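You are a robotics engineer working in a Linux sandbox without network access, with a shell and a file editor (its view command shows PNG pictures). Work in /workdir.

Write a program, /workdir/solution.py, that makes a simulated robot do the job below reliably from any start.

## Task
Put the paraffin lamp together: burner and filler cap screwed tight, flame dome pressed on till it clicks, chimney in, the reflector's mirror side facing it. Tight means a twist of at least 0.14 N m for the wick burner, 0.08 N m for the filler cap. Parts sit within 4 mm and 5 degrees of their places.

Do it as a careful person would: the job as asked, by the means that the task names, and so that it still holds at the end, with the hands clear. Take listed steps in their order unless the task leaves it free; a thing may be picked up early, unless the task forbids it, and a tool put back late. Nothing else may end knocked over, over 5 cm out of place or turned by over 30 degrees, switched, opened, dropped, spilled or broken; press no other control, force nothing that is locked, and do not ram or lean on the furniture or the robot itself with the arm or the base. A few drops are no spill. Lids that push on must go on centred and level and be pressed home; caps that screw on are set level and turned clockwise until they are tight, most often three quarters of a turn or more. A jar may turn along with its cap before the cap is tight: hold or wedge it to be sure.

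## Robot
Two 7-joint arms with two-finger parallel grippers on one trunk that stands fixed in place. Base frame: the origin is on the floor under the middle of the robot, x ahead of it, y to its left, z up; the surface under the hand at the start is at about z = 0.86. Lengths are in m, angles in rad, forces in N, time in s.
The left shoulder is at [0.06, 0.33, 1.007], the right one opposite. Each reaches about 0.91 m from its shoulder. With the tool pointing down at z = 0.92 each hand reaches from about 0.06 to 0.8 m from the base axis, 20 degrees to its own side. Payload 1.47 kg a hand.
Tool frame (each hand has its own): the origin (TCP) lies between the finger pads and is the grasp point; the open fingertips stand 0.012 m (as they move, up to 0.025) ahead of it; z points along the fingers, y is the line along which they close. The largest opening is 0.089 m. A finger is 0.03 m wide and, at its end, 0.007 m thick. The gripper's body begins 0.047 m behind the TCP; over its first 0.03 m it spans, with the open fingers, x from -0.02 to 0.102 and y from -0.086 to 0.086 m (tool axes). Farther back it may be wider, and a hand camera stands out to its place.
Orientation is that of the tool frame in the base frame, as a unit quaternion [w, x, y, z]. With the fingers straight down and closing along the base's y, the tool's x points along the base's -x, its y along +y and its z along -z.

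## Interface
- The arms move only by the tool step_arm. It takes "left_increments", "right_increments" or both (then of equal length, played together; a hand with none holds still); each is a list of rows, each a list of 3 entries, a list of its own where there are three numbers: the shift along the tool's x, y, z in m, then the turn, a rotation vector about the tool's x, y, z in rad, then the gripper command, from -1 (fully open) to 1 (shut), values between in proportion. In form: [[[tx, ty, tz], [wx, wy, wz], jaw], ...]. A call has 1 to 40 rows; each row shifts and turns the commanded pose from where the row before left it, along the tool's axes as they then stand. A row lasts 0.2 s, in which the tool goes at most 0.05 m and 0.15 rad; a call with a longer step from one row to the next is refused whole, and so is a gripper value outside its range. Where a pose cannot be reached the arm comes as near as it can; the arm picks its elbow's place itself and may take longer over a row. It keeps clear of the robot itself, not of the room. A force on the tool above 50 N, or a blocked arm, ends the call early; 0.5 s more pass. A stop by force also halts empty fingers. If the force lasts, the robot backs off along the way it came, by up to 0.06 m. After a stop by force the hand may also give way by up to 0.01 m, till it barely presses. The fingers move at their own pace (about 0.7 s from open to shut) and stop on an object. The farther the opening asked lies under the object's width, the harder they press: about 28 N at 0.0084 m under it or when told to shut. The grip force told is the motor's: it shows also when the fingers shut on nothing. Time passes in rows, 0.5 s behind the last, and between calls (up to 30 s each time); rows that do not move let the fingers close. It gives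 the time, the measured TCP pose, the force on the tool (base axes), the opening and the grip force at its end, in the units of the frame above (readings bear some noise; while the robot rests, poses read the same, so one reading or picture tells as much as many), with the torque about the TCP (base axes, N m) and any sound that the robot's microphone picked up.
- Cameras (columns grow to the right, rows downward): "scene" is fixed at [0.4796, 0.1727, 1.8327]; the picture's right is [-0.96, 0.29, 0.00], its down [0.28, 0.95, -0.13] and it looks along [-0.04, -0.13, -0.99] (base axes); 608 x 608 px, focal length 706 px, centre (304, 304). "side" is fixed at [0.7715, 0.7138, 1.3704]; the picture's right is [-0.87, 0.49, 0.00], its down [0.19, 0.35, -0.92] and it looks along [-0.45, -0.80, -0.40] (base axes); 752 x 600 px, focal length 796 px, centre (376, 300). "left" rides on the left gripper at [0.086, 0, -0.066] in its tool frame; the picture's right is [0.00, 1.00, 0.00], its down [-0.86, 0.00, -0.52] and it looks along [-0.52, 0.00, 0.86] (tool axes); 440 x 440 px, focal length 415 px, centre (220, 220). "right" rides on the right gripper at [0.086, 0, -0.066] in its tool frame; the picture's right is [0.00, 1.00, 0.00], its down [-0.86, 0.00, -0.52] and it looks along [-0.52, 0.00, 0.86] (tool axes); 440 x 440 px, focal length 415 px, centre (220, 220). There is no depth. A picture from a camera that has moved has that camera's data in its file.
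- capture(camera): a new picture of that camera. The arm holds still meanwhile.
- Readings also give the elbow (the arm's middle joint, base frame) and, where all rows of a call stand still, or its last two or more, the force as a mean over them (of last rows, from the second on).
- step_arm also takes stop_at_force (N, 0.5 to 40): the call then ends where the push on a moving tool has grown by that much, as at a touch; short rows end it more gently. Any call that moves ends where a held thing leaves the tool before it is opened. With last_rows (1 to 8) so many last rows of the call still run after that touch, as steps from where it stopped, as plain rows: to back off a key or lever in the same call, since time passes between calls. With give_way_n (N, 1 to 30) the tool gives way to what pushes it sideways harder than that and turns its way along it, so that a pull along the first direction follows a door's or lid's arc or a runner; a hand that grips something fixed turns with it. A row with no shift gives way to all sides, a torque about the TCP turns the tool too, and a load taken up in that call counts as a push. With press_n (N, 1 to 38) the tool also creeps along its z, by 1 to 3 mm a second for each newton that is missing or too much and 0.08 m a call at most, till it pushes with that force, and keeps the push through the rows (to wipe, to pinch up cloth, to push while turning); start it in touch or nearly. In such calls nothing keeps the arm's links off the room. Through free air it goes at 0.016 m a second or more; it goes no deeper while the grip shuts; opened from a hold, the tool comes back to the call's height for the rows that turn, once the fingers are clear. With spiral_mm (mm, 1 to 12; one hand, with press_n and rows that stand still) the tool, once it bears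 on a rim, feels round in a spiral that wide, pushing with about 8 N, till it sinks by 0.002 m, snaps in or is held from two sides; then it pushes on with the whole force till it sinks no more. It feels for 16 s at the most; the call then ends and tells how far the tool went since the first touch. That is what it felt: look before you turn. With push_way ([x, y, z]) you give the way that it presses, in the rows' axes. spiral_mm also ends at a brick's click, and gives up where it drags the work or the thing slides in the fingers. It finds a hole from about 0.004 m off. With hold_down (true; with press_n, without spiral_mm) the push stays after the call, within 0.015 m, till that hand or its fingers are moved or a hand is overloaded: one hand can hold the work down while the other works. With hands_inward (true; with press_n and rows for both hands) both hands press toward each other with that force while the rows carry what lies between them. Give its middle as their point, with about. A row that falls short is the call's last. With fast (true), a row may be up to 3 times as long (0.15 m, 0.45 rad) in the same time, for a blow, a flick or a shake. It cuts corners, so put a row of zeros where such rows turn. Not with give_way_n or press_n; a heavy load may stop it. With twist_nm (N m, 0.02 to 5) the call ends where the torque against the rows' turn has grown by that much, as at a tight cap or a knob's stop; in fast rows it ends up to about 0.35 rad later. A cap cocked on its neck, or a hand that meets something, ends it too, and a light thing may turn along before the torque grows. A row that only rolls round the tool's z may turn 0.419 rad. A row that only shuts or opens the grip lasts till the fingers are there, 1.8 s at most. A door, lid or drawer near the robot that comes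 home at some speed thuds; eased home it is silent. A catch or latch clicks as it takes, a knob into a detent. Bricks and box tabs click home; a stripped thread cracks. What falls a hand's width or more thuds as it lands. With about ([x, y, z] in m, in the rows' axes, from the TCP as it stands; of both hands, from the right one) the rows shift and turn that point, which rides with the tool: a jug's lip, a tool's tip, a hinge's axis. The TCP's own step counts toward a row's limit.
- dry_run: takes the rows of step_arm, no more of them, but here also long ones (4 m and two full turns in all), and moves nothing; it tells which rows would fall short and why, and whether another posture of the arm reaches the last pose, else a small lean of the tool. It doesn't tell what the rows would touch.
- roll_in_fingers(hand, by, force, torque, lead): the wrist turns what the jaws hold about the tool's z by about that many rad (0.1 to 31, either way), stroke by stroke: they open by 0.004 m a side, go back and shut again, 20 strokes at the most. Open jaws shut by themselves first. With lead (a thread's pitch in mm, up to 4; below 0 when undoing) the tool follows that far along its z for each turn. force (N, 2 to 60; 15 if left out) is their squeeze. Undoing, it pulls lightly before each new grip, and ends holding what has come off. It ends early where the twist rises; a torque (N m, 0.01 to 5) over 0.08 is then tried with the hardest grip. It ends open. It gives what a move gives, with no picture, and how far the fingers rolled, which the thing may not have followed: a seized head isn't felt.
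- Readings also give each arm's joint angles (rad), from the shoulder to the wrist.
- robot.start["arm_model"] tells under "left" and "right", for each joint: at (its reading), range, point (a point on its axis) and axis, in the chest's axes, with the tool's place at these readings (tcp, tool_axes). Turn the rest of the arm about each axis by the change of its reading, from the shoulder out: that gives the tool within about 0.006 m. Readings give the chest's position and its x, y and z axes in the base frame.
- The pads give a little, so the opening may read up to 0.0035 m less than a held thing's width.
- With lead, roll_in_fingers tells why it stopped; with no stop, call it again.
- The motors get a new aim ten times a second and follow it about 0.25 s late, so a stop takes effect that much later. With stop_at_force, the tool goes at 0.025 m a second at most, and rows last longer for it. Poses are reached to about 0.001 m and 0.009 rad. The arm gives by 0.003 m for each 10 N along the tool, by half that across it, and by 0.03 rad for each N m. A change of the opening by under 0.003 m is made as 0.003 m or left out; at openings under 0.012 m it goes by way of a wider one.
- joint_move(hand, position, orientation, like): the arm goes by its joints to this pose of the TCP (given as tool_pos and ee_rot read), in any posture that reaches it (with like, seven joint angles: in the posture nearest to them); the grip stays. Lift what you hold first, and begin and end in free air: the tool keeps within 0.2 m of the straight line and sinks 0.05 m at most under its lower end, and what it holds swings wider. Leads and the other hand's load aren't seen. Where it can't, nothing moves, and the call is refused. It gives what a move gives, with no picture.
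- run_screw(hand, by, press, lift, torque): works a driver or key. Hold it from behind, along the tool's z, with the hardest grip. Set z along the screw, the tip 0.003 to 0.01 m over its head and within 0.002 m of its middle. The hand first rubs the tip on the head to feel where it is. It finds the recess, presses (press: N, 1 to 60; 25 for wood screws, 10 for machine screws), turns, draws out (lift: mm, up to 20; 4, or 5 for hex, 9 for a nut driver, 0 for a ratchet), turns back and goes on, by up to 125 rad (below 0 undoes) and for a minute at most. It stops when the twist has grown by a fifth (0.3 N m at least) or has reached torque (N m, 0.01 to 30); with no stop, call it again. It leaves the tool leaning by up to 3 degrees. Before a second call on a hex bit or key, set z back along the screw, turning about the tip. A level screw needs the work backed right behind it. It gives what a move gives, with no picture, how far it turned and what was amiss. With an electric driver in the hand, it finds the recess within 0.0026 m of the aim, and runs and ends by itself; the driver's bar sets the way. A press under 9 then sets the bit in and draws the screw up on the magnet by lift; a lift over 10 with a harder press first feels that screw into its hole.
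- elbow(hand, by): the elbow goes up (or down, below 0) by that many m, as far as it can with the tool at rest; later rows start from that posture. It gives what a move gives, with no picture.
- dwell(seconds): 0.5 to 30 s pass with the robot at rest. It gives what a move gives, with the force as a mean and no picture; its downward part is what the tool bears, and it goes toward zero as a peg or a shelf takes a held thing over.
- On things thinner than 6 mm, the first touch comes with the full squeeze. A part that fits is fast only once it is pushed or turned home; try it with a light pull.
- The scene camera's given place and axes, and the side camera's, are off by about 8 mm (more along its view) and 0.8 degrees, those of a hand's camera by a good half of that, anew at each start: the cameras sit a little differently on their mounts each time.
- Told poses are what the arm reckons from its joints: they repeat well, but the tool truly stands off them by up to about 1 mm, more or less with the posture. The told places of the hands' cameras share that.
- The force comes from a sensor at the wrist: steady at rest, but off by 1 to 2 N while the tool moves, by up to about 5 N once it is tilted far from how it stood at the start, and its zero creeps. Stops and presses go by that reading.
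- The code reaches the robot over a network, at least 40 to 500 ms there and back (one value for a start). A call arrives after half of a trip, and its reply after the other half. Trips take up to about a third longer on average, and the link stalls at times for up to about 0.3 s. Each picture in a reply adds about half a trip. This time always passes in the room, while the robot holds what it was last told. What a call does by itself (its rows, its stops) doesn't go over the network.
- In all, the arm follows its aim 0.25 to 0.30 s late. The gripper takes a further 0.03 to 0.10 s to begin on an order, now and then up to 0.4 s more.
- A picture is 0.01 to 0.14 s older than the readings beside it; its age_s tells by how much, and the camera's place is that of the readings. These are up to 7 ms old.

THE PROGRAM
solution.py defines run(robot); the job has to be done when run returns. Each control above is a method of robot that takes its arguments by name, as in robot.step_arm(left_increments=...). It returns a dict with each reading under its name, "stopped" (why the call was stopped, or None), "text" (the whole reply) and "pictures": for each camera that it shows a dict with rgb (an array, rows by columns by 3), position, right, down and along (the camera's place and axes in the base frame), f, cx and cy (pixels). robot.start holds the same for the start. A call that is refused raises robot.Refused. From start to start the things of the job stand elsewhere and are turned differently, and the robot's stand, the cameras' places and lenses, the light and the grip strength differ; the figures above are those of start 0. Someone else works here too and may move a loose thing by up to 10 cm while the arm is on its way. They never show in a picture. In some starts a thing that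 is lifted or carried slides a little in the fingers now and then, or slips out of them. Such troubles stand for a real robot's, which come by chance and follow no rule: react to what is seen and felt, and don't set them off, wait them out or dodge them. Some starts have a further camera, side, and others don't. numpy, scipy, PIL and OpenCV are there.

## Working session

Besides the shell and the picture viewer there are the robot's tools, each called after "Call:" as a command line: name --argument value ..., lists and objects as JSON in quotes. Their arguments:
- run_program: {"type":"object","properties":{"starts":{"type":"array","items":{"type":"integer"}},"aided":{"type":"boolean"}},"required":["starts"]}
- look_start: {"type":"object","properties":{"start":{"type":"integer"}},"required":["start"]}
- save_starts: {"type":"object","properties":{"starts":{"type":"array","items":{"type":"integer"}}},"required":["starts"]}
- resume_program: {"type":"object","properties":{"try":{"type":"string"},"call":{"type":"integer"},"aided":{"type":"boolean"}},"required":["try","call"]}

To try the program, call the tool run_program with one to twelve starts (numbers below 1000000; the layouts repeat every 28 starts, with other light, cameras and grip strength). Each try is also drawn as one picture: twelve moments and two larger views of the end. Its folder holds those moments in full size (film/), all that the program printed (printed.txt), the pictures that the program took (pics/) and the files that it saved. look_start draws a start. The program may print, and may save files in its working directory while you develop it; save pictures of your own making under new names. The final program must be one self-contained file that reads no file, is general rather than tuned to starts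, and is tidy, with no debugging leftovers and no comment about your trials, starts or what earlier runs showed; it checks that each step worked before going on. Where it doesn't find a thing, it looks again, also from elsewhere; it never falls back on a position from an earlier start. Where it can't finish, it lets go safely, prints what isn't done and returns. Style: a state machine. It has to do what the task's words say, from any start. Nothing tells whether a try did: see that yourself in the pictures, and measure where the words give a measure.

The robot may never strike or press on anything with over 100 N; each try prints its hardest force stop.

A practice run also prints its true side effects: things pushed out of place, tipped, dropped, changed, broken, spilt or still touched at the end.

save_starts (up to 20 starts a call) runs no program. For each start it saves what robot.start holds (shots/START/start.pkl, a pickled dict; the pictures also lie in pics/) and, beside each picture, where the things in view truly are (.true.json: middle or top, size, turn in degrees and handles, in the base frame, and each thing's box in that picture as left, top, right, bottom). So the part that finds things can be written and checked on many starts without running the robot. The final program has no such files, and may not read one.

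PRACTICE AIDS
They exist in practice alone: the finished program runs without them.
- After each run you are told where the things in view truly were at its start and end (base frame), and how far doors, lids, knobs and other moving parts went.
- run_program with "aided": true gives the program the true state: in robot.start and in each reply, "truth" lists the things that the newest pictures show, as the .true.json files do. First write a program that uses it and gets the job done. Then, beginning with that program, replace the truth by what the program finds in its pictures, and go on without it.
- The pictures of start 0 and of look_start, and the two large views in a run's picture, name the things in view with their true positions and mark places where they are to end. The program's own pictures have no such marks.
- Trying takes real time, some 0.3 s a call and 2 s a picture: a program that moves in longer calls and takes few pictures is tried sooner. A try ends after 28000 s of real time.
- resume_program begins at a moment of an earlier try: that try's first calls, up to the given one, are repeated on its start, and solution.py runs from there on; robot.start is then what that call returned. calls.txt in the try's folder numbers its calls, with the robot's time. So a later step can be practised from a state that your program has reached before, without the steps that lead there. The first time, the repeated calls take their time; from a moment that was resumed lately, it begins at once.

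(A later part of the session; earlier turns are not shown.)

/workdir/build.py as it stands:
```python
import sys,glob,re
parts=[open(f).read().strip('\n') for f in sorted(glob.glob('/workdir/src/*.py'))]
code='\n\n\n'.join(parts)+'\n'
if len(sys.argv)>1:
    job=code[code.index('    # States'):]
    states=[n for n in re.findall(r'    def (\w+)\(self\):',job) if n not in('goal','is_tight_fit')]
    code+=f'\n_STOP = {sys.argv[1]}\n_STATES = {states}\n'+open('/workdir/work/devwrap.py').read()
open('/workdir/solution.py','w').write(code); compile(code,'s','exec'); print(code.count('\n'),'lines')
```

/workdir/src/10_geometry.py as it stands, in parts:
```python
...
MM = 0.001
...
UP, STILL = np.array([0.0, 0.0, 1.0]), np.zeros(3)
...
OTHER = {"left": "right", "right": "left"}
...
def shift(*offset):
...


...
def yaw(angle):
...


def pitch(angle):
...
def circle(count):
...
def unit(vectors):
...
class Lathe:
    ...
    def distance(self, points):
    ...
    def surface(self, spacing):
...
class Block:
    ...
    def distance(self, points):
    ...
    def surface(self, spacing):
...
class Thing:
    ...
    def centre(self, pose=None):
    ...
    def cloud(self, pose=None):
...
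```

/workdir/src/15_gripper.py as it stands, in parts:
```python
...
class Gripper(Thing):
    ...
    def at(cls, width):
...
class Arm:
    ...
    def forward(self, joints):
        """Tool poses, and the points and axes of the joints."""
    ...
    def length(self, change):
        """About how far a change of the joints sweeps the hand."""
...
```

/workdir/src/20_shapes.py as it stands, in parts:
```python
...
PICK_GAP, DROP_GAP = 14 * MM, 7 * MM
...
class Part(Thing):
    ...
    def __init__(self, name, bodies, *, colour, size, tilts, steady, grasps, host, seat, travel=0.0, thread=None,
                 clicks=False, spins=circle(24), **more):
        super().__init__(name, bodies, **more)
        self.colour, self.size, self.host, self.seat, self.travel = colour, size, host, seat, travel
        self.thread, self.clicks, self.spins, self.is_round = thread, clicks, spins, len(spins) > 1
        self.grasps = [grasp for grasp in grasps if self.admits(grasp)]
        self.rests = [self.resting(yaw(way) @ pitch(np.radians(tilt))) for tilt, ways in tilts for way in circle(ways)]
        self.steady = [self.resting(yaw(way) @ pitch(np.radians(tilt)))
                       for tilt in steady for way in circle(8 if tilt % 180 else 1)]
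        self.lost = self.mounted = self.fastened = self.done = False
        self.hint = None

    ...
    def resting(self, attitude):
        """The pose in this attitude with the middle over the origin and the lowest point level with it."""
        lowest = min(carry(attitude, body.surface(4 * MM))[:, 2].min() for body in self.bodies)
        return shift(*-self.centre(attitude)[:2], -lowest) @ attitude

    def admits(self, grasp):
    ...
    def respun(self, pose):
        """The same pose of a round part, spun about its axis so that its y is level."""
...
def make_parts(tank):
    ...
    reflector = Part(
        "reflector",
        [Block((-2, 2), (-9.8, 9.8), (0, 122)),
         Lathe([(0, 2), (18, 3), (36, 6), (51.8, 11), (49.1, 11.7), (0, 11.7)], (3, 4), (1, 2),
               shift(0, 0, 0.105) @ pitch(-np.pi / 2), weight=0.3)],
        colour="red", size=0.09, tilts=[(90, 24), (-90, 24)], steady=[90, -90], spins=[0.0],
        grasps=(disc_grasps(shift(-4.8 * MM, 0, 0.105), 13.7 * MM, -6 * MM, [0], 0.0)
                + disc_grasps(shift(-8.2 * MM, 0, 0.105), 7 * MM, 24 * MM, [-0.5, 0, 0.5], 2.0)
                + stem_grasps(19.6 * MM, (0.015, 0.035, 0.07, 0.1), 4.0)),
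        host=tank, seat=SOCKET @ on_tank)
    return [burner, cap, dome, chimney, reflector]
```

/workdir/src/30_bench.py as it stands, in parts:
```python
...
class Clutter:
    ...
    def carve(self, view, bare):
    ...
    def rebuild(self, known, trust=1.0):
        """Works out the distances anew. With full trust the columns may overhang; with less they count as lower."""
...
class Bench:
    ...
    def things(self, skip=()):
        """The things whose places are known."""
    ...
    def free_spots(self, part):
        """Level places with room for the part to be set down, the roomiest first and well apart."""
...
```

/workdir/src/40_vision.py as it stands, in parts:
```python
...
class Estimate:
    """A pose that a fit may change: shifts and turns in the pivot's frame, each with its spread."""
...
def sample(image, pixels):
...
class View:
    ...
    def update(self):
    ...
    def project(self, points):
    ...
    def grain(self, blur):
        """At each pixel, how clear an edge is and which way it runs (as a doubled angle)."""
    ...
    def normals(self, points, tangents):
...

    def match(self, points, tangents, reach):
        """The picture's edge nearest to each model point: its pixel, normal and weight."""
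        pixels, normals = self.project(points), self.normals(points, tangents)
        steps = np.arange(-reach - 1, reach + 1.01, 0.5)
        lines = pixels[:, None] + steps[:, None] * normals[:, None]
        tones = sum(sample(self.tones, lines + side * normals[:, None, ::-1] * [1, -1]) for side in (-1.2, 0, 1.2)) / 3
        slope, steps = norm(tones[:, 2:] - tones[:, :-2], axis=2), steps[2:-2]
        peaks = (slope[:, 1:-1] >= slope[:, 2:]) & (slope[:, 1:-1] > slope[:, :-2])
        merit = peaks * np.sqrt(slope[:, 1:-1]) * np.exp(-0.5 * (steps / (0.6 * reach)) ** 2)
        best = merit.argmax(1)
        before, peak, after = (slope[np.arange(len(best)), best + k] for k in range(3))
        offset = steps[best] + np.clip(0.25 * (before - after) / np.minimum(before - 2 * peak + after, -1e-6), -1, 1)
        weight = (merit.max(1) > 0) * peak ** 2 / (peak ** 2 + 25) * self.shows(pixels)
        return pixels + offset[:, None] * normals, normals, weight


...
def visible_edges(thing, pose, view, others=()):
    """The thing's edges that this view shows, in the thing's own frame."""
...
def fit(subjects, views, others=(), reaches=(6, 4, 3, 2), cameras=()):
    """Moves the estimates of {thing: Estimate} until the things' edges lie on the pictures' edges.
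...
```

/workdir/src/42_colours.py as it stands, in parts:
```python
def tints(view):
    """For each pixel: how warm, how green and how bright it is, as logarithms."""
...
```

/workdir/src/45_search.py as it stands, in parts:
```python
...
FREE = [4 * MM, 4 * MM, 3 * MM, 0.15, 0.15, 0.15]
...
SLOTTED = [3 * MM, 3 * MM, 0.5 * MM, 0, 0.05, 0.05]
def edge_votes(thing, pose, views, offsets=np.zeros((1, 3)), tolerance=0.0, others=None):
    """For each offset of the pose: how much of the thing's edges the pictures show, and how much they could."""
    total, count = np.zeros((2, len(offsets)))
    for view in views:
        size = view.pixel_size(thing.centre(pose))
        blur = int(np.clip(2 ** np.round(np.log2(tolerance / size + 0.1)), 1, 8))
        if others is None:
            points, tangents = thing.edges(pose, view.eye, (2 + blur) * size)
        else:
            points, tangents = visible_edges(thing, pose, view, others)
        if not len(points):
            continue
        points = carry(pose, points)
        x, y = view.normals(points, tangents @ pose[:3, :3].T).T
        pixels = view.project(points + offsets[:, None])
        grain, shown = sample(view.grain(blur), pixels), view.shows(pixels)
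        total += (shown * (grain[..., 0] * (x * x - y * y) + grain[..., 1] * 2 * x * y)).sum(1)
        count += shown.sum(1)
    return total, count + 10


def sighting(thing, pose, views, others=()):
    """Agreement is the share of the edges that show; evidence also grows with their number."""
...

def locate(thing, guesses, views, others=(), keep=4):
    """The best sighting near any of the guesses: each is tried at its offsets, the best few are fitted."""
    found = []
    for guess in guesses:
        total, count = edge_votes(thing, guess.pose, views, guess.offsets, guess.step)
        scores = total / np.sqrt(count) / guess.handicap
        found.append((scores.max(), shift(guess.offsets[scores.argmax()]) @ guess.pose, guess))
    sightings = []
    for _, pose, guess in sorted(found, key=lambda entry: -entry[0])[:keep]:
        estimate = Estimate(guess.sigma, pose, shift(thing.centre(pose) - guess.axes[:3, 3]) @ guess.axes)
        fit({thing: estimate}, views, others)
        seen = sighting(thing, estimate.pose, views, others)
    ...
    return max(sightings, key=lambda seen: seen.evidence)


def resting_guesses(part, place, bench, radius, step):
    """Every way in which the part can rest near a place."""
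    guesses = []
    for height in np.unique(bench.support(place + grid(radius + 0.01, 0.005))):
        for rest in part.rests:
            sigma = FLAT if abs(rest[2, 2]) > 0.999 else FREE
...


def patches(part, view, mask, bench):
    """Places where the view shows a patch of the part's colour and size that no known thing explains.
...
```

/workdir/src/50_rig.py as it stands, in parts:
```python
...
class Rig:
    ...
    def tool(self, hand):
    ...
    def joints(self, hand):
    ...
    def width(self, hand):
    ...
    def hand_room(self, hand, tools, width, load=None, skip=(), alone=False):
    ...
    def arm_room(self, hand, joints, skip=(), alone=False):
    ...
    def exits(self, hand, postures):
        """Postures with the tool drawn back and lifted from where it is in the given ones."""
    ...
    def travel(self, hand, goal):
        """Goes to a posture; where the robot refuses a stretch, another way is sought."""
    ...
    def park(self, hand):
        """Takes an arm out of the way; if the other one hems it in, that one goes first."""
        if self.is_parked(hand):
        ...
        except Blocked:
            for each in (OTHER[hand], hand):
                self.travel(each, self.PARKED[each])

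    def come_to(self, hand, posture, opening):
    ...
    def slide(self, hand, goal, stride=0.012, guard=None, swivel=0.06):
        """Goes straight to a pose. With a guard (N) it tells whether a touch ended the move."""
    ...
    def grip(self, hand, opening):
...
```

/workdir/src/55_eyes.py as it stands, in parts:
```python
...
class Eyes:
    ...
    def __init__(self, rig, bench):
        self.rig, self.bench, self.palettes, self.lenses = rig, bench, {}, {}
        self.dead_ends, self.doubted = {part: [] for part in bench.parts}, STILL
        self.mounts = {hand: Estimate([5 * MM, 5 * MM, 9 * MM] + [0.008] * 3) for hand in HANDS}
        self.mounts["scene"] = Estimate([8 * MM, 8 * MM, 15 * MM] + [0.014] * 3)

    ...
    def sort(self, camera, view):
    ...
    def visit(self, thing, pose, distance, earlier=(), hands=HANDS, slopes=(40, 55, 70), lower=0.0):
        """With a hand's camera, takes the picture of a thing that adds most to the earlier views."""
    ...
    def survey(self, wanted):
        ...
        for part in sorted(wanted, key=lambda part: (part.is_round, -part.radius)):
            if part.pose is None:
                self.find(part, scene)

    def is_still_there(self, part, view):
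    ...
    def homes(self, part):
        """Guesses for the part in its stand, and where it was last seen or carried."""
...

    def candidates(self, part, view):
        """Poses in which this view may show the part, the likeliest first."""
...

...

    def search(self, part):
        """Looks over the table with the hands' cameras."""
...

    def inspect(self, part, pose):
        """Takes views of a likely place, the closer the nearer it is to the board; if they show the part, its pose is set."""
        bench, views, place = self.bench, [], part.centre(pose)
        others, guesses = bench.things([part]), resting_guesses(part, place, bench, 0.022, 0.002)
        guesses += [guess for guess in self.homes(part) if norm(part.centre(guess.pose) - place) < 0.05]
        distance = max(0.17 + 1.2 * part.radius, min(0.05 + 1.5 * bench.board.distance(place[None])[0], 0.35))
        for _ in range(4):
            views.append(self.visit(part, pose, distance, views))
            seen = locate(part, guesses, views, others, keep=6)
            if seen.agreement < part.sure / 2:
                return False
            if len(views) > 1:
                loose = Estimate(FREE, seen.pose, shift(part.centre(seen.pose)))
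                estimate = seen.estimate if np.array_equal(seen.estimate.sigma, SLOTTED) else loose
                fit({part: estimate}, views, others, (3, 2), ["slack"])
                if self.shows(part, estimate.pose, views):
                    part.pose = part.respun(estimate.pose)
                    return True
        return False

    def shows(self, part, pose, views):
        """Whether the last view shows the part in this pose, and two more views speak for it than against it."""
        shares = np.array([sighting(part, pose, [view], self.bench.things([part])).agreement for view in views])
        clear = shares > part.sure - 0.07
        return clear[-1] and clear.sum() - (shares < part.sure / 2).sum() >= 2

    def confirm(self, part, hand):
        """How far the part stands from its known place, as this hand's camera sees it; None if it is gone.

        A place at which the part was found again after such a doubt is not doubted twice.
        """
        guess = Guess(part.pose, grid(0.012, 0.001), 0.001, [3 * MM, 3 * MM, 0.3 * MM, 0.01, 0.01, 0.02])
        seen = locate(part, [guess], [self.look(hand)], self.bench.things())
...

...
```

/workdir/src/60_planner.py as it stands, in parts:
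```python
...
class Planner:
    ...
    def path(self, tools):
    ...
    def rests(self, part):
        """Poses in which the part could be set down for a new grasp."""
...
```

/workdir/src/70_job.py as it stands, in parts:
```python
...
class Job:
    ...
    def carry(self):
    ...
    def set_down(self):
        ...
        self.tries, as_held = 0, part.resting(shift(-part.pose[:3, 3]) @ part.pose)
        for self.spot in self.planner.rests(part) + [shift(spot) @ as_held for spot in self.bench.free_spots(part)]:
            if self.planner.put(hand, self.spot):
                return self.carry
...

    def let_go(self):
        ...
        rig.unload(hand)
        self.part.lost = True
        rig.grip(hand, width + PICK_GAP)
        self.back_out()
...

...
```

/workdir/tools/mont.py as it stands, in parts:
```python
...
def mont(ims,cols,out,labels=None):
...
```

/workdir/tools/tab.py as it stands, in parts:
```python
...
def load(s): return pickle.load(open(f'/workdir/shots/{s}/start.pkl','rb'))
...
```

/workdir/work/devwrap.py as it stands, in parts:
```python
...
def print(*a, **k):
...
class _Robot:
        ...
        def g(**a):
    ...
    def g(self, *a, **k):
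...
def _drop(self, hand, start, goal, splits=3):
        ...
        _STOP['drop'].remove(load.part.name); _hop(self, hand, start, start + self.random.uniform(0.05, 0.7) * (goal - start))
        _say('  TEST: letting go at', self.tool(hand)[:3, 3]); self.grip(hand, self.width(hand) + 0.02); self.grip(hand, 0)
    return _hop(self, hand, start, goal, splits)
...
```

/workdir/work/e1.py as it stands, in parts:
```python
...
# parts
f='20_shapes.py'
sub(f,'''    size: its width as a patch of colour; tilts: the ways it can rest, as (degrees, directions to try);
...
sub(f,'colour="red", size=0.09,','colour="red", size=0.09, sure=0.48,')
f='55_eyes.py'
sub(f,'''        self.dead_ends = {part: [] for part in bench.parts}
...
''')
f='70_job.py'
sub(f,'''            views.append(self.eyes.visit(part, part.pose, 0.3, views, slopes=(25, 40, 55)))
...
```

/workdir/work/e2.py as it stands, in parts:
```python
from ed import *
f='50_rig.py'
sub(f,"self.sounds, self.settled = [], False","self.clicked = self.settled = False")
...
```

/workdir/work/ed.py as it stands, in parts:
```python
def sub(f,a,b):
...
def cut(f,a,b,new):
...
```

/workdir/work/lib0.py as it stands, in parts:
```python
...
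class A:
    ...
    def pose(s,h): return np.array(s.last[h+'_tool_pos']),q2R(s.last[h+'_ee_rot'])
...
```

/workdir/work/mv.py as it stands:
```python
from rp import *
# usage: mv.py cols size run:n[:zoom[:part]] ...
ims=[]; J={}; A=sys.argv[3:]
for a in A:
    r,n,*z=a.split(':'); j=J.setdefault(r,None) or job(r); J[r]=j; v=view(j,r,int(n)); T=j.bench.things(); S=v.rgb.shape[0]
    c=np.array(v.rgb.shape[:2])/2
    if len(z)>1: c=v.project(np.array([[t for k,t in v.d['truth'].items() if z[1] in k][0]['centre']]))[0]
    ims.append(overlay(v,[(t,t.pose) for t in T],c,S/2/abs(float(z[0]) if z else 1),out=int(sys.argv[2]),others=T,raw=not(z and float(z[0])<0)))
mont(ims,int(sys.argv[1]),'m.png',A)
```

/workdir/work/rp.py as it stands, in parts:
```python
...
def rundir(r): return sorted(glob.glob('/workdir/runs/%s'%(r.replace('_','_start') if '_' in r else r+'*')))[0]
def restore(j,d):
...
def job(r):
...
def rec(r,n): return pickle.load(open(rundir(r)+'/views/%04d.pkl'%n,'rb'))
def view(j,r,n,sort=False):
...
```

```bash
cd /workdir/work; export OMP_NUM_THREADS=1; cat > d2.py <<'E'
from rp import *
S=pickle.load(open('shows0.pkl','rb'))+pickle.load(open('shows1.pkl','rb')); J={}; rows=[]
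for s in S:
    r=s['r']
    if r not in J: J={r:job(r)}
    j=J[r]; b=j.bench; p=[t for t in b.parts if t.name==s['name']][0]; V=[view(j,r,n,True) for n in s['views']]; pose=s['pose']; O=b.things([p]); F=[]
    for v,c in zip(V,s['slack']):
        v.slack.change=c; v.update()
        pts,tan=visible_edges(p,pose,v,O)
        if len(pts)<5: F.append([0]*5); continue
        P=carry(pose,pts); x,y=v.normals(P,tan@pose[:3,:3].T).T; px=v.project(P); g=sample(v.grain(1),px[None])[0]; vote=g[:,0]*(x*x-y*y)+g[:,1]*2*x*y
        m=np.zeros(v.rgb.shape[:2],np.uint8)
        for body in p.bodies: cv2.fillConvexPoly(m,cv2.convexHull(v.project(carry(pose,body.surface(0.004))).astype(np.int32)),1)
        inner=cv2.erode(m,np.ones((5,5)))>0; ring=(cv2.dilate(m,np.ones((21,21)))>0)&~(cv2.dilate(m,np.ones((7,7)))>0)
        outl=sample(inner.astype(np.float32),px[None])[0]<0.5
        d=unit(px-v.project(p.centre(pose)[None])); halves=[vote[outl&(d@[np.cos(a),np.sin(a)]>0)] for a in circle(12)]
        half=min((h.mean() if len(h)>3 else 1) for h in halves)
        F.append([vote.sum()/(len(vote)+10),half,v.masks['bare'][inner].mean(),v.masks[p.colour][inner].mean(),v.masks[p.colour][ring].mean()])
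    pen=min([t.distance(carry(pose,np.vstack([x.surface(0.008) for x in p.bodies])),guards=False).min() for t in O]+[1])
    rows.append((s['name'],s['err']>0.006,r,s['views'],np.array(F),pen,s['err']))
pickle.dump(rows,open('feat.pkl','wb'))
E
python d2.py 2>/dev/null; cat > d3.py <<'E'
import pickle,numpy as np
rows=pickle.load(open('feat.pkl','rb'))
f=lambda a:' '.join('%3d'%(100*np.nan_to_num(x)) for x in a)
for name in sorted({r[0] for r in rows}):
    T=[r for r in rows if r[0]==name and not r[1]]; A=np.array([np.nanmean(r[4],0) for r in T])
    print(name,len(T),'true: agree half bare colour ring   min',f(A.min(0)),'| p10',f(np.percentile(A,10,0)),'| med',f(np.median(A,0)),'| p90',f(np.percentile(A,90,0)),'| max',f(A.max(0)),'pen %.1f'%(1000*min(r[5] for r in T)))
    for r in sorted(T,key=lambda r:r[4][:,1].mean())[:3]+[r for r in rows if r[0]==name and r[1]]: print('   ','FALSE' if r[1] else 'true ',r[2],r[3],'err %.0f'%(1000*r[6]),'pen %.0f'%(1000*r[5]),' | '.join(f(x) for x in r[4]))
E
python d3.py
```

```text
chimney 25 true: agree half bare colour ring   min  40  27   1  32   0 | p10  46  37   3  40   0 | med  56  50   8  88   3 | p90  60  60  33  91  15 | max  64  61  49  96  27 pen -0.5
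    true  018_32 [55, 61] err 1 pen 0  54  20   3  81  52 |  53  34  47  39   2
    true  017_9 [358, 362, 365] err 2 pen 52  42  21  12  87   2 |  44  26   7  90   0 |  42  39   8  91   0
    true  017_9 [382, 386] err 2 pen 51  47  38   8  91   3 |  47  31   8  90   0
    FALSE 016_9 [350, 353, 358] err 344 pen -9  23   9   9   5   5 |  11  -5  18  34  27 |  -2  -6  33  13  24
filler cap 34 true: agree half bare colour ring   min  31  21   0  60   0 | p10  46  38   0  64   0 | med  60  51   0  77   0 | p90  65  61   0  91   0 | max  68  64   9  94   0 pen -1.2
    true  017_15 [77, 81] err 1 pen -1  58  41   0  94   0 |  42   1   0  50   0
    true  017_16 [197, 200] err 2 pen 120  32  25   0  60   0 |  30  32  18  60   0
    true  017_9 [182, 186, 189] err 2 pen 86  55  46   0  67   0 |  35  28   0  78   0 |  42  29   0  76   0
    FALSE 016_31 [243, 247] err 7 pen 7  64  54   0  99   0 |  17   5   7  72   2
    FALSE 018_23 [150, 153, 157] err 558 pen 166  43  32   8   0  37 |  14 -14  48   1  33 |  55  44   0   0  35
    FALSE 018_23 [150, 153, 157, 161] err 547 pen 155  42  34  37   0  37 |   8 -17  35   1  34 |  54  38   0   0  36 |  52  22  61   1  40
    FALSE 018_32 [126, 132, 136, 140] err 553 pen 138  52  -1   0  98  63 |   2 -15  23  74  44 |   4  -7  35  56  43 |  47  -6   0 100  43
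    FALSE 018_32 [210, 214, 217, 220] err 755 pen 524   5   2 100   0   0 |  44  30  87   0  13 |   4   1 100   0   0 |  45  35  88   0   9
    FALSE 018_32 [230, 237, 241, 244] err 611 pen 221  11  -1   0 100  69 |  18  -2   0  99  67 |   3  -3  17  55  60 |  51  -3   0  60  60
    FALSE 018_32 [276, 279, 283, 287] err 610 pen 195  50   0   0 100  63 |   4  -8  28  69  55 |   0  -1   0  82  56 |  50  -1   0 100  64
    FALSE 018_32 [324, 327, 330] err 659 pen 270  11 -11   0  66  39 |  52  -6   0  91  45 |  51 -13   0  92  48
    FALSE 018_32 [324, 327, 330, 334] err 659 pen 270  11 -11   0  66  39 |  52  -5   0  91  45 |  52 -13   0  92  48 |  19 -10   0  65  29
    FALSE 016_18 [113, 117] err 195 pen 13  32  36   0  81  46 |  41  13   0  59  40
    FALSE 017_18 [194, 198, 205] err 292 pen 136  52  -4   0  98  63 | -11 -27   0  41  43 |  43  -8   0 100  42
flame dome 24 true: agree half bare colour ring   min  36  17   1  55   0 | p10  47  26   3  63   0 | med  57  33  12  73  11 | p90  67  62  17  83  21 | max  78  73  26  88  44 pen -0.9
    true  017_20 [69, 72] err 1 pen 0  51  23  32  54  14 |  45  11  20  56  21
    true  017_31 [72, 75, 80] err 5 pen 66  35  12   3  88   0 |  36  21  15  81   1 |  36  33  17  77   4
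    true  018_24 [83, 86] err 1 pen -0  51  23  26  56  19 |  53  28   0  58  16
    FALSE 016_31 [473, 476] err 32 pen -8  38  20   0  75  29 |  37  -8   0  18  18
    FALSE 017_31 [72, 75] err 10 pen 68  31  30   2  91   0 |  35  42  20  76   2
    FALSE 016_9 [89, 92] err 9 pen -6  48  73   0  89  10 |  38   7  12  75  25
    FALSE 016_9 [89, 92, 100] err 13 pen -6  45  14   0  88  12 |  35  14  10  77  25 |  22 -15   4  66  16
reflector 43 true: agree half bare colour ring   min  47  27   0   4   0 | p10  49  35   0  18   0 | med  58  47   0  39   0 | p90  80  79   0  70   0 | max  83  81   2  72  15 pen -12.8
    true  018_25 [105, 109] err 3 pen -1  78  44   0  71   6 |  69  11   0  69  24
    true  017_19 [47, 51] err 2 pen -12  56  32   0   4   0 |  41  25   0  79   0
    true  017_27 [237, 241] err 1 pen -12  54  35   0   2   0 |  40  24   0  77   0
    FALSE 016_31 [217, 223, 226, 230] err 266 pen -10  15  -9  34  13  30 |   6  -5   1  46  22 |  34 -11  35   5  11 |  35  -9  38   6  16
    FALSE 016_31 [404, 408, 412] err 258 pen -7  21   7  19  28  30 |  37   3  25   9  20 |  48   6  26   4  17
    FALSE 016_31 [404, 408, 412, 417] err 261 pen -6  11   8  22  24  31 |  41   7  28   9  18 |  49  10  27   5  16 |  17   3   0  57  24
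    FALSE 018_23 [114, 118, 121] err 9 pen -1  60  27   0  72   8 |  23   5   5  62   6 |  72   6   0  59  16
    FALSE 018_23 [197, 201, 204] err 10 pen -1  63  28   0  72   9 |  23   5   9  59  11 |  72   7   0  59  15
    FALSE 018_26 [109, 113] err 43 pen -22  48  -8  19  36  45 |  29 -12  21  38  35
    FALSE 018_26 [126, 130] err 163 pen -6  53 -21  69  12  25 |  38  -2  32  47  39
    FALSE 018_26 [126, 130, 133] err 164 pen -6  53 -22  69  12  25 |  36  -2  33  47  39 |  44 -12  57   4  16
    FALSE 018_33 [128, 132] err 212 pen -6  62 -25  57  25  27 |  44  -8  61   4  15
    FALSE 018_33 [128, 132, 135] err 199 pen -6  63 -23  57  22  30 |  49  -6  59   3  16 |  10  -5  20  73  33
    FALSE 018_33 [128, 132, 135, 138] err 204 pen -6  64 -24  57  23  29 |  50  -9  61   4  15 |   7  -4  22  72  34 |  33  -3  36  14  12
    FALSE 018_33 [187, 191] err 180 pen -6  45 -11  64  14  29 |  48 -15  52  30  33
    FALSE 018_33 [187, 191, 194] err 183 pen -6  37  -4  59  17  31 |  36  -4  46  35  35 |  31 -10  52   4  12
    FALSE 018_33 [187, 191, 194, 198] err 171 pen -6  36  -5  67  11  27 |  39  -6  49  32  34 |  28 -27  56   2   9 |  16  -3  46  47  52
    FALSE 018_33 [213, 217] err 189 pen -16  31 -11  56  20  30 |  42 -11  51  15  23
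wick burner 23 true: agree half bare colour ring   min  48  27   0  56   0 | p10  53  40   0  62   0 | med  68  55   0  67   1 | p90  73  61   1  78   3 | max  74  70   4  83   4 pen -0.8
    true  016_9 [81, 85] err 3 pen 0  51  27   0  57   2 |  45  27   0  71   6
    true  016_21 [59, 62] err 4 pen 7  57  51   0  88   0 |  48  20   8  75   2
    true  017_20 [61, 65] err 4 pen 3  70  42   0  68   0 |  56  37   0  67   0
```

```bash
cd /workdir/work; export OMP_NUM_THREADS=1; grep -A8 "LET_GO" ../runs/018_start24/log.txt | cut -c1-150; ls ../runs/018_start24/state*; cat > t23.py <<'E'
from t17 import *
r='018_24'; j=job(r); restore(j,pickle.load(open(sorted(glob.glob(rundir(r)+'/state*'))[-1],'rb'))); b=j.bench; b.wary=False; p=b.parts[-1]; rig=j.rig
h='right'; arm=rig.arms[h]; q=rig.joints(h); print(q,rig.tool(h),p.pose)
E=np.vstack([q,rig.exits(h,q[None])]); print(rig.hand_room(h,arm.forward(E)[0],rig.width(h)),rig.arm_room(h,E))
E=rig.PARKED[h][None]; print(rig.hand_room(h,arm.forward(E)[0],rig.width(h)),rig.arm_room(h,E))
for e in rig.exits(h,q[None]):
    L=np.linspace(q,e,12); print((rig.hand_room(h,arm.forward(L)[0],rig.width(h))*1000).round(0),arm.length(e-q))
E
python t23.py; python mv.py 3 600 018_33:104:2:reflector 018_26:100:2.5:reflector 018_25:96:1 2>&1 | tail -1; ls ../runs/018_start26/views | sed -n 22,27p
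```

```text
 755.8 LET_GO reflector #322 (1368 s real)
 765.8    #323 step_arm stop: TOUCH heard: None
 766.8    #324 step_arm stop: None heard: thud
 767.7 SURVEY reflector #325 (1385 s real)
Setback: no clear way for the right arm.
 775.4 RECOVER wick burner #328 (1394 s real)
 775.4 SURVEY wick burner #328 (1394 s real)
Setback: no clear way for the right arm.
 780.4 RECOVER wick burner #329 (1402 s real)
../runs/018_start24/state0093.pkl
../runs/018_start24/state0349.pkl
[ 0.328  0.679  0.246  1.147  0.628  1.009 -1.337] [[-0.0016  1.      0.0039  0.6463]
 [ 0.7052 -0.0016  0.709   0.1167]
 [ 0.709   0.0039 -0.7052  1.0356]
 [ 0.      0.      0.      1.    ]] [[ 1.      0.0011 -0.0026  0.6516]
 [-0.0011  1.     -0.0014  0.1307]
 [ 0.0026  0.0014  1.      0.9169]
 [ 0.      0.      0.      1.    ]]
[ 0.002   0.0021  0.002   0.0334 -0.0027  0.0202  0.0464  0.0503  0.0451] [0.0718 0.0718 0.0729 0.0629 0.0163 0.0712 0.0772 0.0611 0.0738]
[0.1199] [0.0527]
[2. 2. 2. 2. 2. 2. 2. 2. 2. 2. 2. 2.] 0.03699700827825405
[2. 2. 2. 2. 1. 1. 1. 1. 2. 2. 2. 2.] 0.10240710067665734
[ 2.  1.  0. -1. -1. -1. -1. -0.  8. 16. 25. 33.] 0.21656457122646453
[ 2. -8. -8.  6. 13. 28. 34. 24.  7. -1. -1. -3.] 0.6809741795018109
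[ 2.  2.  2.  1.  1.  1.  1.  1.  2.  6. 13. 20.] 0.08377428584214629
[ 2.  1.  1.  0. -1. -1. -0.  9. 19. 29. 39. 46.] 0.13510101728027715
[ 2.  0. -2. -3.  0.  6. 19. 32. 46. 45. 50. 50.] 0.26902225630681764
[ 2. -8. 22. 45. 45. 45. 46. 47. 46. 46. 45. 45.] 0.8231788818880718
FileNotFoundError: [Errno 2] No such file or directory: '/workdir/runs/018_start26/views/0100.pkl'
0084.pkl
0089.pkl
0101.pkl
0105.pkl
0109.pkl
0113.pkl
```

```bash
cd /workdir/work; export OMP_NUM_THREADS=1; cat > /tmp/e.py <<'E'
import sys; sys.path.insert(0,'/workdir/work')
from ed import *
f='20_shapes.py'
sub(f,"(0.015, 0.035, 0.07, 0.1), 4.0","(0.005, 0.02, 0.035), 3.0")
f='40_vision.py'
sub(f,'''    def match(self, points''','''    def votes(self, points, tangents, offsets, blur):
        """For each offset and point: how clearly an edge runs along the tangent there, and whether it is in view."""
        x, y = self.normals(points, tangents).T
        pixels = self.project(points + offsets[:, None])
        grain, shown = sample(self.grain(blur), pixels), self.shows(pixels)
        return shown * (grain[..., 0] * (x * x - y * y) + grain[..., 1] * 2 * x * y), shown

    def match(self, points''')
f='45_search.py'
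cut(f,"        if not len(points):\n","    return total, count + 10",'''        if len(points):
            votes, shown = view.votes(carry(pose, points), tangents @ pose[:3, :3].T, offsets, blur)
            total += votes.sum(1)
            count += shown.sum(1)
''')
sub(f,'''def locate(thing''','''def standing_out(part, pose, view, others):
    """How well the outline shows on its weakest side, and how much more of the colour lies inside it than around."""
    points, tangents = visible_edges(part, pose, view, others)
    if len(points) < 10:
        return 0.0, 0.0
    votes, _ = view.votes(carry(pose, points), tangents @ pose[:3, :3].T, STILL[None], 1)
    pixels, shape = view.project(carry(pose, points)), np.zeros(view.rgb.shape[:2], np.uint8)
    for body in part.bodies:
        cv2.fillConvexPoly(shape, cv2.convexHull(view.project(carry(pose, body.surface(4 * MM))).astype(np.int32)), 1)
    depth = ndimage.distance_transform_edt(shape) - ndimage.distance_transform_edt(1 - shape)
    sides = (pixels - view.project(part.centre(pose))) @ [np.cos(circle(12)), np.sin(circle(12))] > 0
    sides &= sample(depth, pixels[:, None]) < 2.5
    colour = view.masks[part.colour]
    return (((votes[0] @ sides + 1) / (sides.sum(0) + 2)).min(),
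            colour[depth > 0].mean() - colour[np.abs(depth + 7) < 4].mean())


def locate(thing''')
sub(f,'''def resting_guesses(part, place, bench, radius, step):
    """Every way in which the part can rest near a place."""''','''def resting_guesses(rests, place, bench, radius, step):
    """A part's ways of resting, on each top that there is near a place."""''')
sub(f,"for rest in part.rests:","for rest in rests:")
f='20_shapes.py'
sub(f,'''        self.grasps = [grasp for''','''        self.skin = np.vstack([body.surface(4 * MM) for body in bodies])
        self.grasps = [grasp for''')
sub(f,'''        lowest = min(carry(attitude, body.surface(4 * MM))[:, 2].min() for body in self.bodies)
        return shift(*-self.centre(attitude)[:2], -lowest) @ attitude
''','''        return shift(*-self.centre(attitude)[:2], -carry(attitude, self.skin)[:, 2].min()) @ attitude

    def leans(self):
        """Poses in which it might lean on something."""
        angles = itertools.product(circle(24), np.radians(np.arange(15, 166, 15)), circle(1 if self.is_round else 14))
        return [self.resting(yaw(way) @ pitch(tilt) @ yaw(spin)) for way, tilt, spin in angles
                if self.is_round or abs(tilt - np.pi / 2) < 0.6]
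''')
f='55_eyes.py'
sub(f,'''        self.dead_ends, self.doubted = {part: [] for part in bench.parts}, STILL
''','''        self.dead_ends, self.doubted, self.last_seen = {part: [] for part in bench.parts}, STILL, {}
''')
sub(f,'''            if part.pose is None:
                self.find(part, scene)
''','''            if part.pose is not None or self.find(part, scene):
                self.last_seen[part] = scene
''')
cut(f,"    def candidates(self","    def search(self",'''    def clues(self, part, view):
        """Masks of where the part may be: what has changed since this camera last saw it, and its colour."""
        before = self.last_seen.get(part)
        if before and before.mount is view.mount:
            change = cv2.GaussianBlur(tints(view) - tints(before), (0, 0), 1) * [1, 3, 0.6]
            yield norm(change - np.median(change, axis=(0, 1)), axis=2) > 0.12
        yield view.masks[part.colour]

    def candidates(self, part, view):
        """Poses in which the part may be, the likeliest first: its homes, and what this view hints at."""
        bench = self.bench
        yield from (guess.pose for guess in self.homes(part))
        for mask in self.clues(part, view):
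            ranked = []
            for strength, place in patches(part, view, mask, bench)[:12]:
                guesses = resting_guesses(part.rests, place, bench, part.radius / 2 + 0.004, 0.003)
                seen = locate(part, guesses, [view], bench.things(), keep=2)
                share = sample(mask.astype(np.float32), view.project(part.cloud(seen.pose))[None]).mean()
                if self.is_fresh(part, seen.pose):
                    ranked.append((seen.evidence * min(share / 0.4, 1) * (0.1 + strength), seen.pose))
            yield from (pose for _, pose in sorted(ranked, key=lambda entry: -entry[0])[:3])

    def is_fresh(self, part, pose):
        return all(norm(part.centre(pose) - place) > 0.025 for place in self.dead_ends[part])

    def find(self, part, view):
        """Looks closely at the likely places until one turns out to hold the part."""
        self.bench.clutter.rebuild(self.bench.things())
        for pose in self.candidates(part, view):
            with contextlib.suppress(Blocked):
                if self.is_fresh(part, pose) and self.inspect(part, pose):
                    self.dead_ends[part].clear()
                    return True
            self.dead_ends[part].append(part.centre(pose))
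        return False

''')
cut(f,"    def inspect(self","    def confirm",'''    def inspect(self, part, pose):
        """Takes views of a likely place, the closer the nearer it is to the board; tells whether they show the part."""
        bench, views, place = self.bench, [], part.centre(pose)
        others, guesses = bench.things([part]), resting_guesses(part.rests, place, bench, 0.022, 0.002)
        guesses += [guess for guess in self.homes(part) if norm(part.centre(guess.pose) - place) < 0.05]
        distance = max(0.17 + 1.2 * part.radius, min(0.05 + 1.5 * bench.board.distance(place[None])[0], 0.35))
        for count in range(4):
            views.append(self.visit(part, pose, distance, views))
            if count == 2:
                guesses += resting_guesses(part.leans(), place, bench, 0.015 + part.radius / 4, 0.001 + part.radius / 25)
            seen = locate(part, guesses, views, others, keep=6 + 3 * count)
            if seen.agreement < part.sure / 2:
                return False
            if count:
                loose = Estimate(FREE, seen.pose, shift(part.centre(seen.pose)))
                estimate = seen.estimate if np.array_equal(seen.estimate.sigma, SLOTTED) else loose
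                fit({part: estimate}, views, others, (3, 2), ["slack"])
                if self.shows(part, estimate.pose, views):
                    part.pose = part.respun(estimate.pose)
                    return True
        return False

    def shows(self, part, pose, views):
        """Whether the part stands out in this pose, in the last view and in two more than speak against it."""
        others = self.bench.things([part])
        shares = np.array([sighting(part, pose, [view], others).agreement for view in views])
        clear = shares > part.sure - 0.07
        outline, colour = np.transpose([standing_out(part, pose, view, others) for view in views])[:, clear]
        return (clear[-1] and clear.sum() - (shares < 0.6 * part.sure).sum() >= 2
                and outline.mean() > 0.13 and colour.mean() > -0.2)

''')
f='50_rig.py'
sub(f,'''            for each in (OTHER[hand], hand):
                self.travel(each, self.PARKED[each])
''','''            self.travel(OTHER[hand], self.PARKED[OTHER[hand]])
            self.slide(hand, shift(0.015 * UP) @ self.aim[hand] @ shift(-0.015 * UP), guard=4)
            self.travel(hand, self.PARKED[hand])
''')
sub(f,"if the other one hems it in, that one goes first.","if it is hemmed in, the other one goes first and this one feels its way out.")
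f='70_job.py'
sub(f,'''        self.part.lost = True
        rig.grip(hand, width + PICK_GAP)''','''        self.part.hint, self.part.pose = self.part.pose, None
        rig.grip(hand, width + PICK_GAP)''')
sub(f,'''        for self.spot in self.planner.rests(part) + [shift(spot) @ as_held for spot in self.bench.free_spots(part)]:
''','''        spots = self.planner.rests(part) + [shift(spot) @ as_held for spot in self.bench.free_spots(part)]
        for self.spot in spots[self.setbacks[part] // 3:]:
''')
E
python /tmp/e.py; cd ..; python build.py "{}"; cd work; cat > d4.py <<'E'
from rp import *
S=pickle.load(open('shows0.pkl','rb'))+pickle.load(open('shows1.pkl','rb')); J={}; lo={}
for s in S:
    r=s['r']
    if r not in J: J={r:job(r)}
    j=J[r]; b=j.bench; p=[t for t in b.parts if t.name==s['name']][0]; V=[view(j,r,n,True) for n in s['views']]
    for v,c in zip(V,s['slack']): v.slack.change=c; v.update()
    ok=j.eyes.shows(p,s['pose'],V); O=b.things([p]); F=np.array([[sighting(p,s['pose'],[v],O).agreement,*standing_out(p,s['pose'],v,O)] for v in V])
    if ok: lo.setdefault(p.name,[]).append(F[:,1:].mean(0))
    if ok!=(s['err']<0.006): print(ok,p.name,r,s['views'],round(s['err']*1000),F.T.round(2).tolist())
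for k,x in lo.items(): print(k,np.sort(x,0)[:4].T.round(2).tolist())
E
python d4.py 2>&1 | tail -30
```

```text
2090 lines
False flame dome 016_31 [91, 94] 4 [[0.35, 0.38], [0.3, 0.24], [0.73, 0.72]]
False flame dome 017_31 [72, 75, 80] 5 [[0.35, 0.37, 0.36], [0.13, 0.21, 0.35], [0.78, 0.71, 0.69]]
False filler cap 017_16 [175, 178] 1 [[0.58, 0.38], [0.64, 0.32], [0.37, 0.68]]
False filler cap 017_16 [197, 200] 2 [[0.33, 0.31], [0.29, 0.33], [0.5, 0.48]]
False filler cap 017_9 [182, 186] 2 [[0.55, 0.35], [0.47, 0.3], [0.61, 0.71]]
False filler cap 018_33 [77, 81] 2 [[0.73, 0.39], [0.74, 0.33], [0.84, 0.5]]
chimney [[0.27, 0.3, 0.36, 0.41], [0.28, 0.31, 0.31, 0.32]]
reflector [[0.3, 0.3, 0.32, 0.36], [0.06, 0.08, 0.1, 0.11]]
wick burner [[0.28, 0.4, 0.41, 0.43], [0.5, 0.5, 0.57, 0.58]]
flame dome [[0.18, 0.26, 0.27, 0.28], [0.2, 0.34, 0.36, 0.41]]
filler cap [[0.25, 0.36, 0.4, 0.41], [0.55, 0.55, 0.61, 0.61]]
```

```bash
cd /workdir/work; export OMP_NUM_THREADS=1; cat > d5.py <<'E'
from rp import *
ims=[]
for r,n,name,vs in (('018_26',101,'reflector',[109,113,116]),('018_33',104,'reflector',[]),('018_23',102,'reflector',[114,118,121]),('017_18',114,'burner',[]),('018_23',236,'chimney',[]),('017_22',105,'burner',[])):
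    j=job(r); b=j.bench; p=[t for t in b.parts if name in t.name][0]
    N=[k for k in sorted(int(f[-8:-4]) for f in glob.glob(rundir(r)+'/views/*.pkl')) if k<n+3 and rec(r,k)['camera']=='scene']
    a=view(j,r,N[-2],True); v=view(j,r,N[-1],True); j.eyes.last_seen[p]=a; p.pose=None; b.clutter.carve(v,v.masks['bare']); b.clutter.rebuild(b.things())
    T=[t for k,t in v.d['truth'].items() if name in k][0]; t0=time.time()
    print(r,N[-2:],[round(1000*norm(p.centre(c)-T['centre'])) for c in j.eyes.candidates(p,v)],round(time.time()-t0,1))
    m=next(j.eyes.clues(p,v)); im=v.rgb.copy(); im[m]=[0,255,255]; ims.append(cv2.resize(im,(560,560)))
    if vs:
        V=[view(j,r,k,True) for k in vs]; place=p.centre(list(j.eyes.candidates(p,v))[1]); t0=time.time(); O=b.things([p])
        G=resting_guesses(p.leans(), place, b, 0.015 + p.radius / 4, 0.001 + p.radius / 25); s=locate(p,G,V,O,keep=12)
        print('   ',len(G),round(time.time()-t0,1),s.agreement,((p.centre(s.pose)-T['centre'])*1000).round(1),s.pose[:3,0],s.pose[:3,2],T['tilt'],j.eyes.shows(p,s.pose,V))
mont(ims,3,'m.png',list(range(6)))
E
python d5.py 2>&1 | tail -30
```

```text
018_26 [42, 101] [148, 18, 447, 312, 63, 185, 162] 2.7
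    1680 12.7 0.6498032997225408 [-0.1 -0.2 -0.5] [-0.1694  0.4696  0.8665] [-0.6068 -0.7425  0.2838] 73 True
018_33 [42, 104] [259, 11, 399, 179, 326, 700] 2.1
018_23 [43, 102] [118, 11, 11, 161, 72] 2.3
    1680 15.0 0.7892704004415008 [-0.9  0.1  0.7] [-0.179   0.0059  0.9838] [-0.9607  0.2144 -0.1761] 100 True
017_18 [42, 114] [1, 175, 902, 1, 206, 329] 1.3
018_23 [216, 236] [1, 1, 236, 1, 663, 643] 6.7
017_22 [43, 104] [3, 70, 3, 275] 1.0
```

View /workdir/work/m.png

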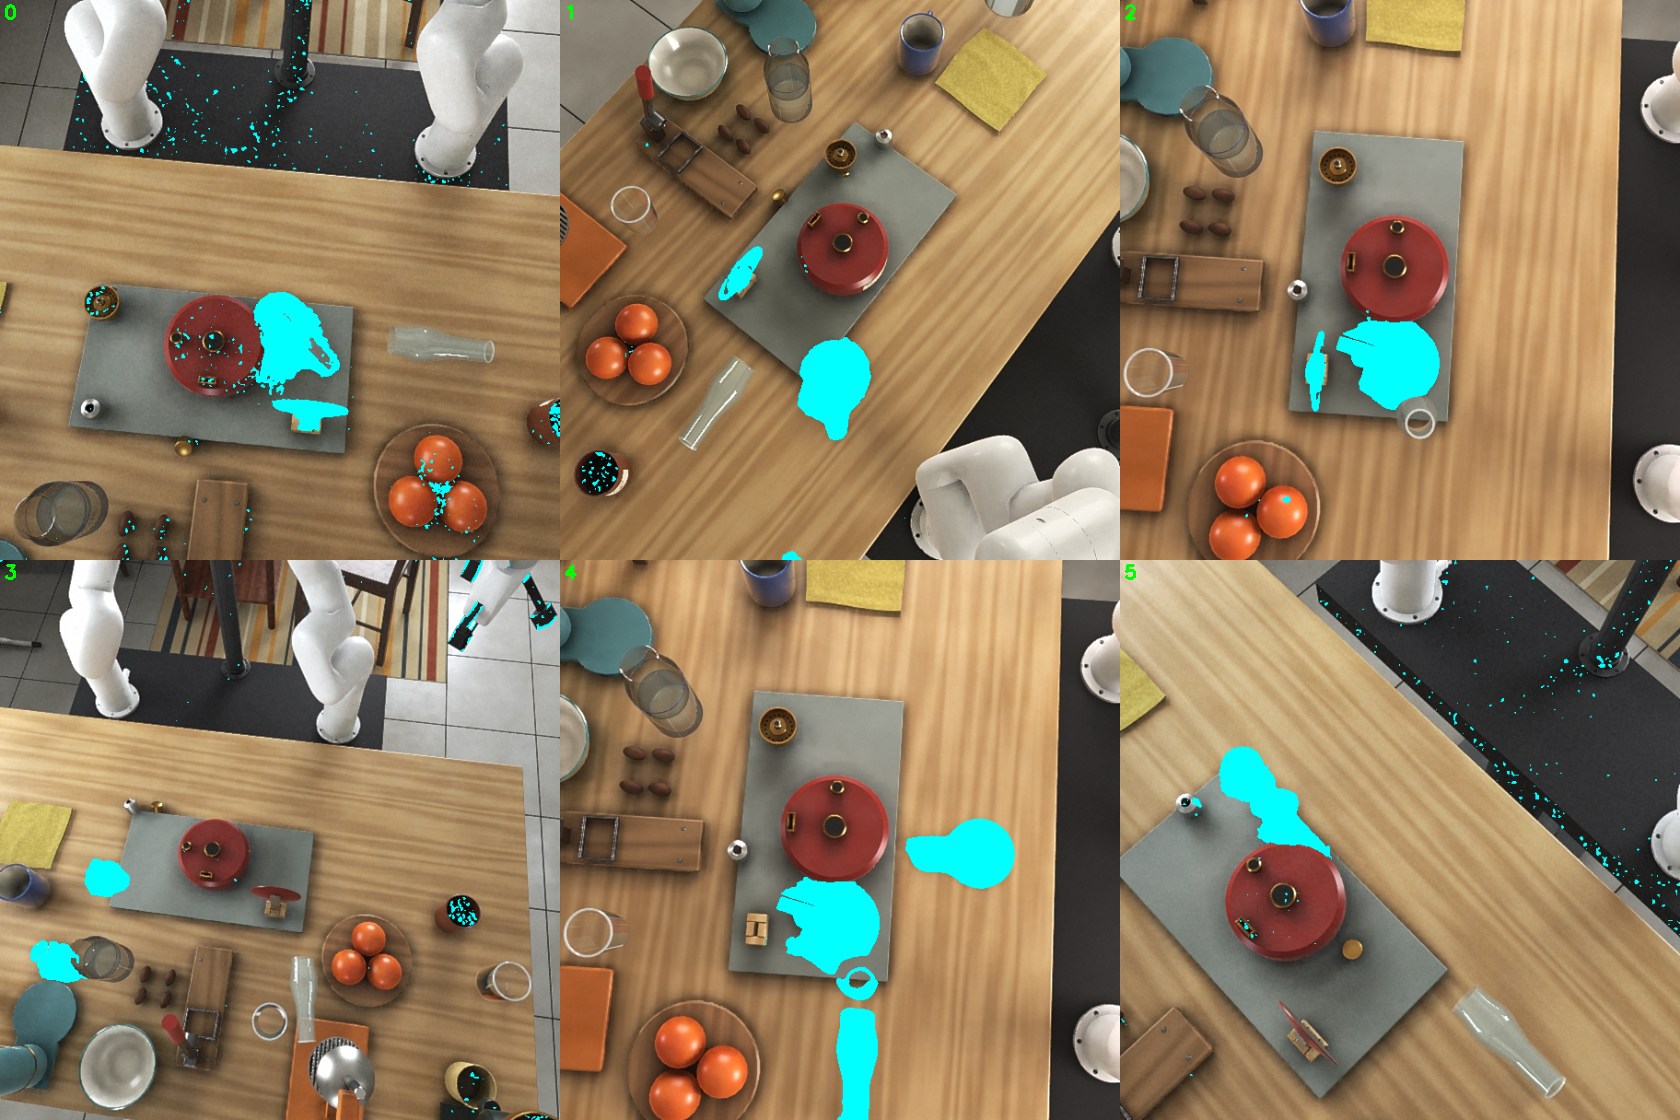

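```bash
cd /workdir; sed -i 's/axis=2) > 0.12$/axis=2) > 0.17/' src/55_eyes.py; sed -i 's/self.grip(hand, self.width(hand) + 0.02); self.grip(hand, 0)/self.grip(hand, self.width(hand) + 0.02); self.settle(); self.grip(hand, 0)/' work/devwrap.py; python build.py "{'drop':['reflector','wick burner','filler cap','flame dome','chimney']}"; cp -r src work/bak/src6
```

```text
2090 lines
```

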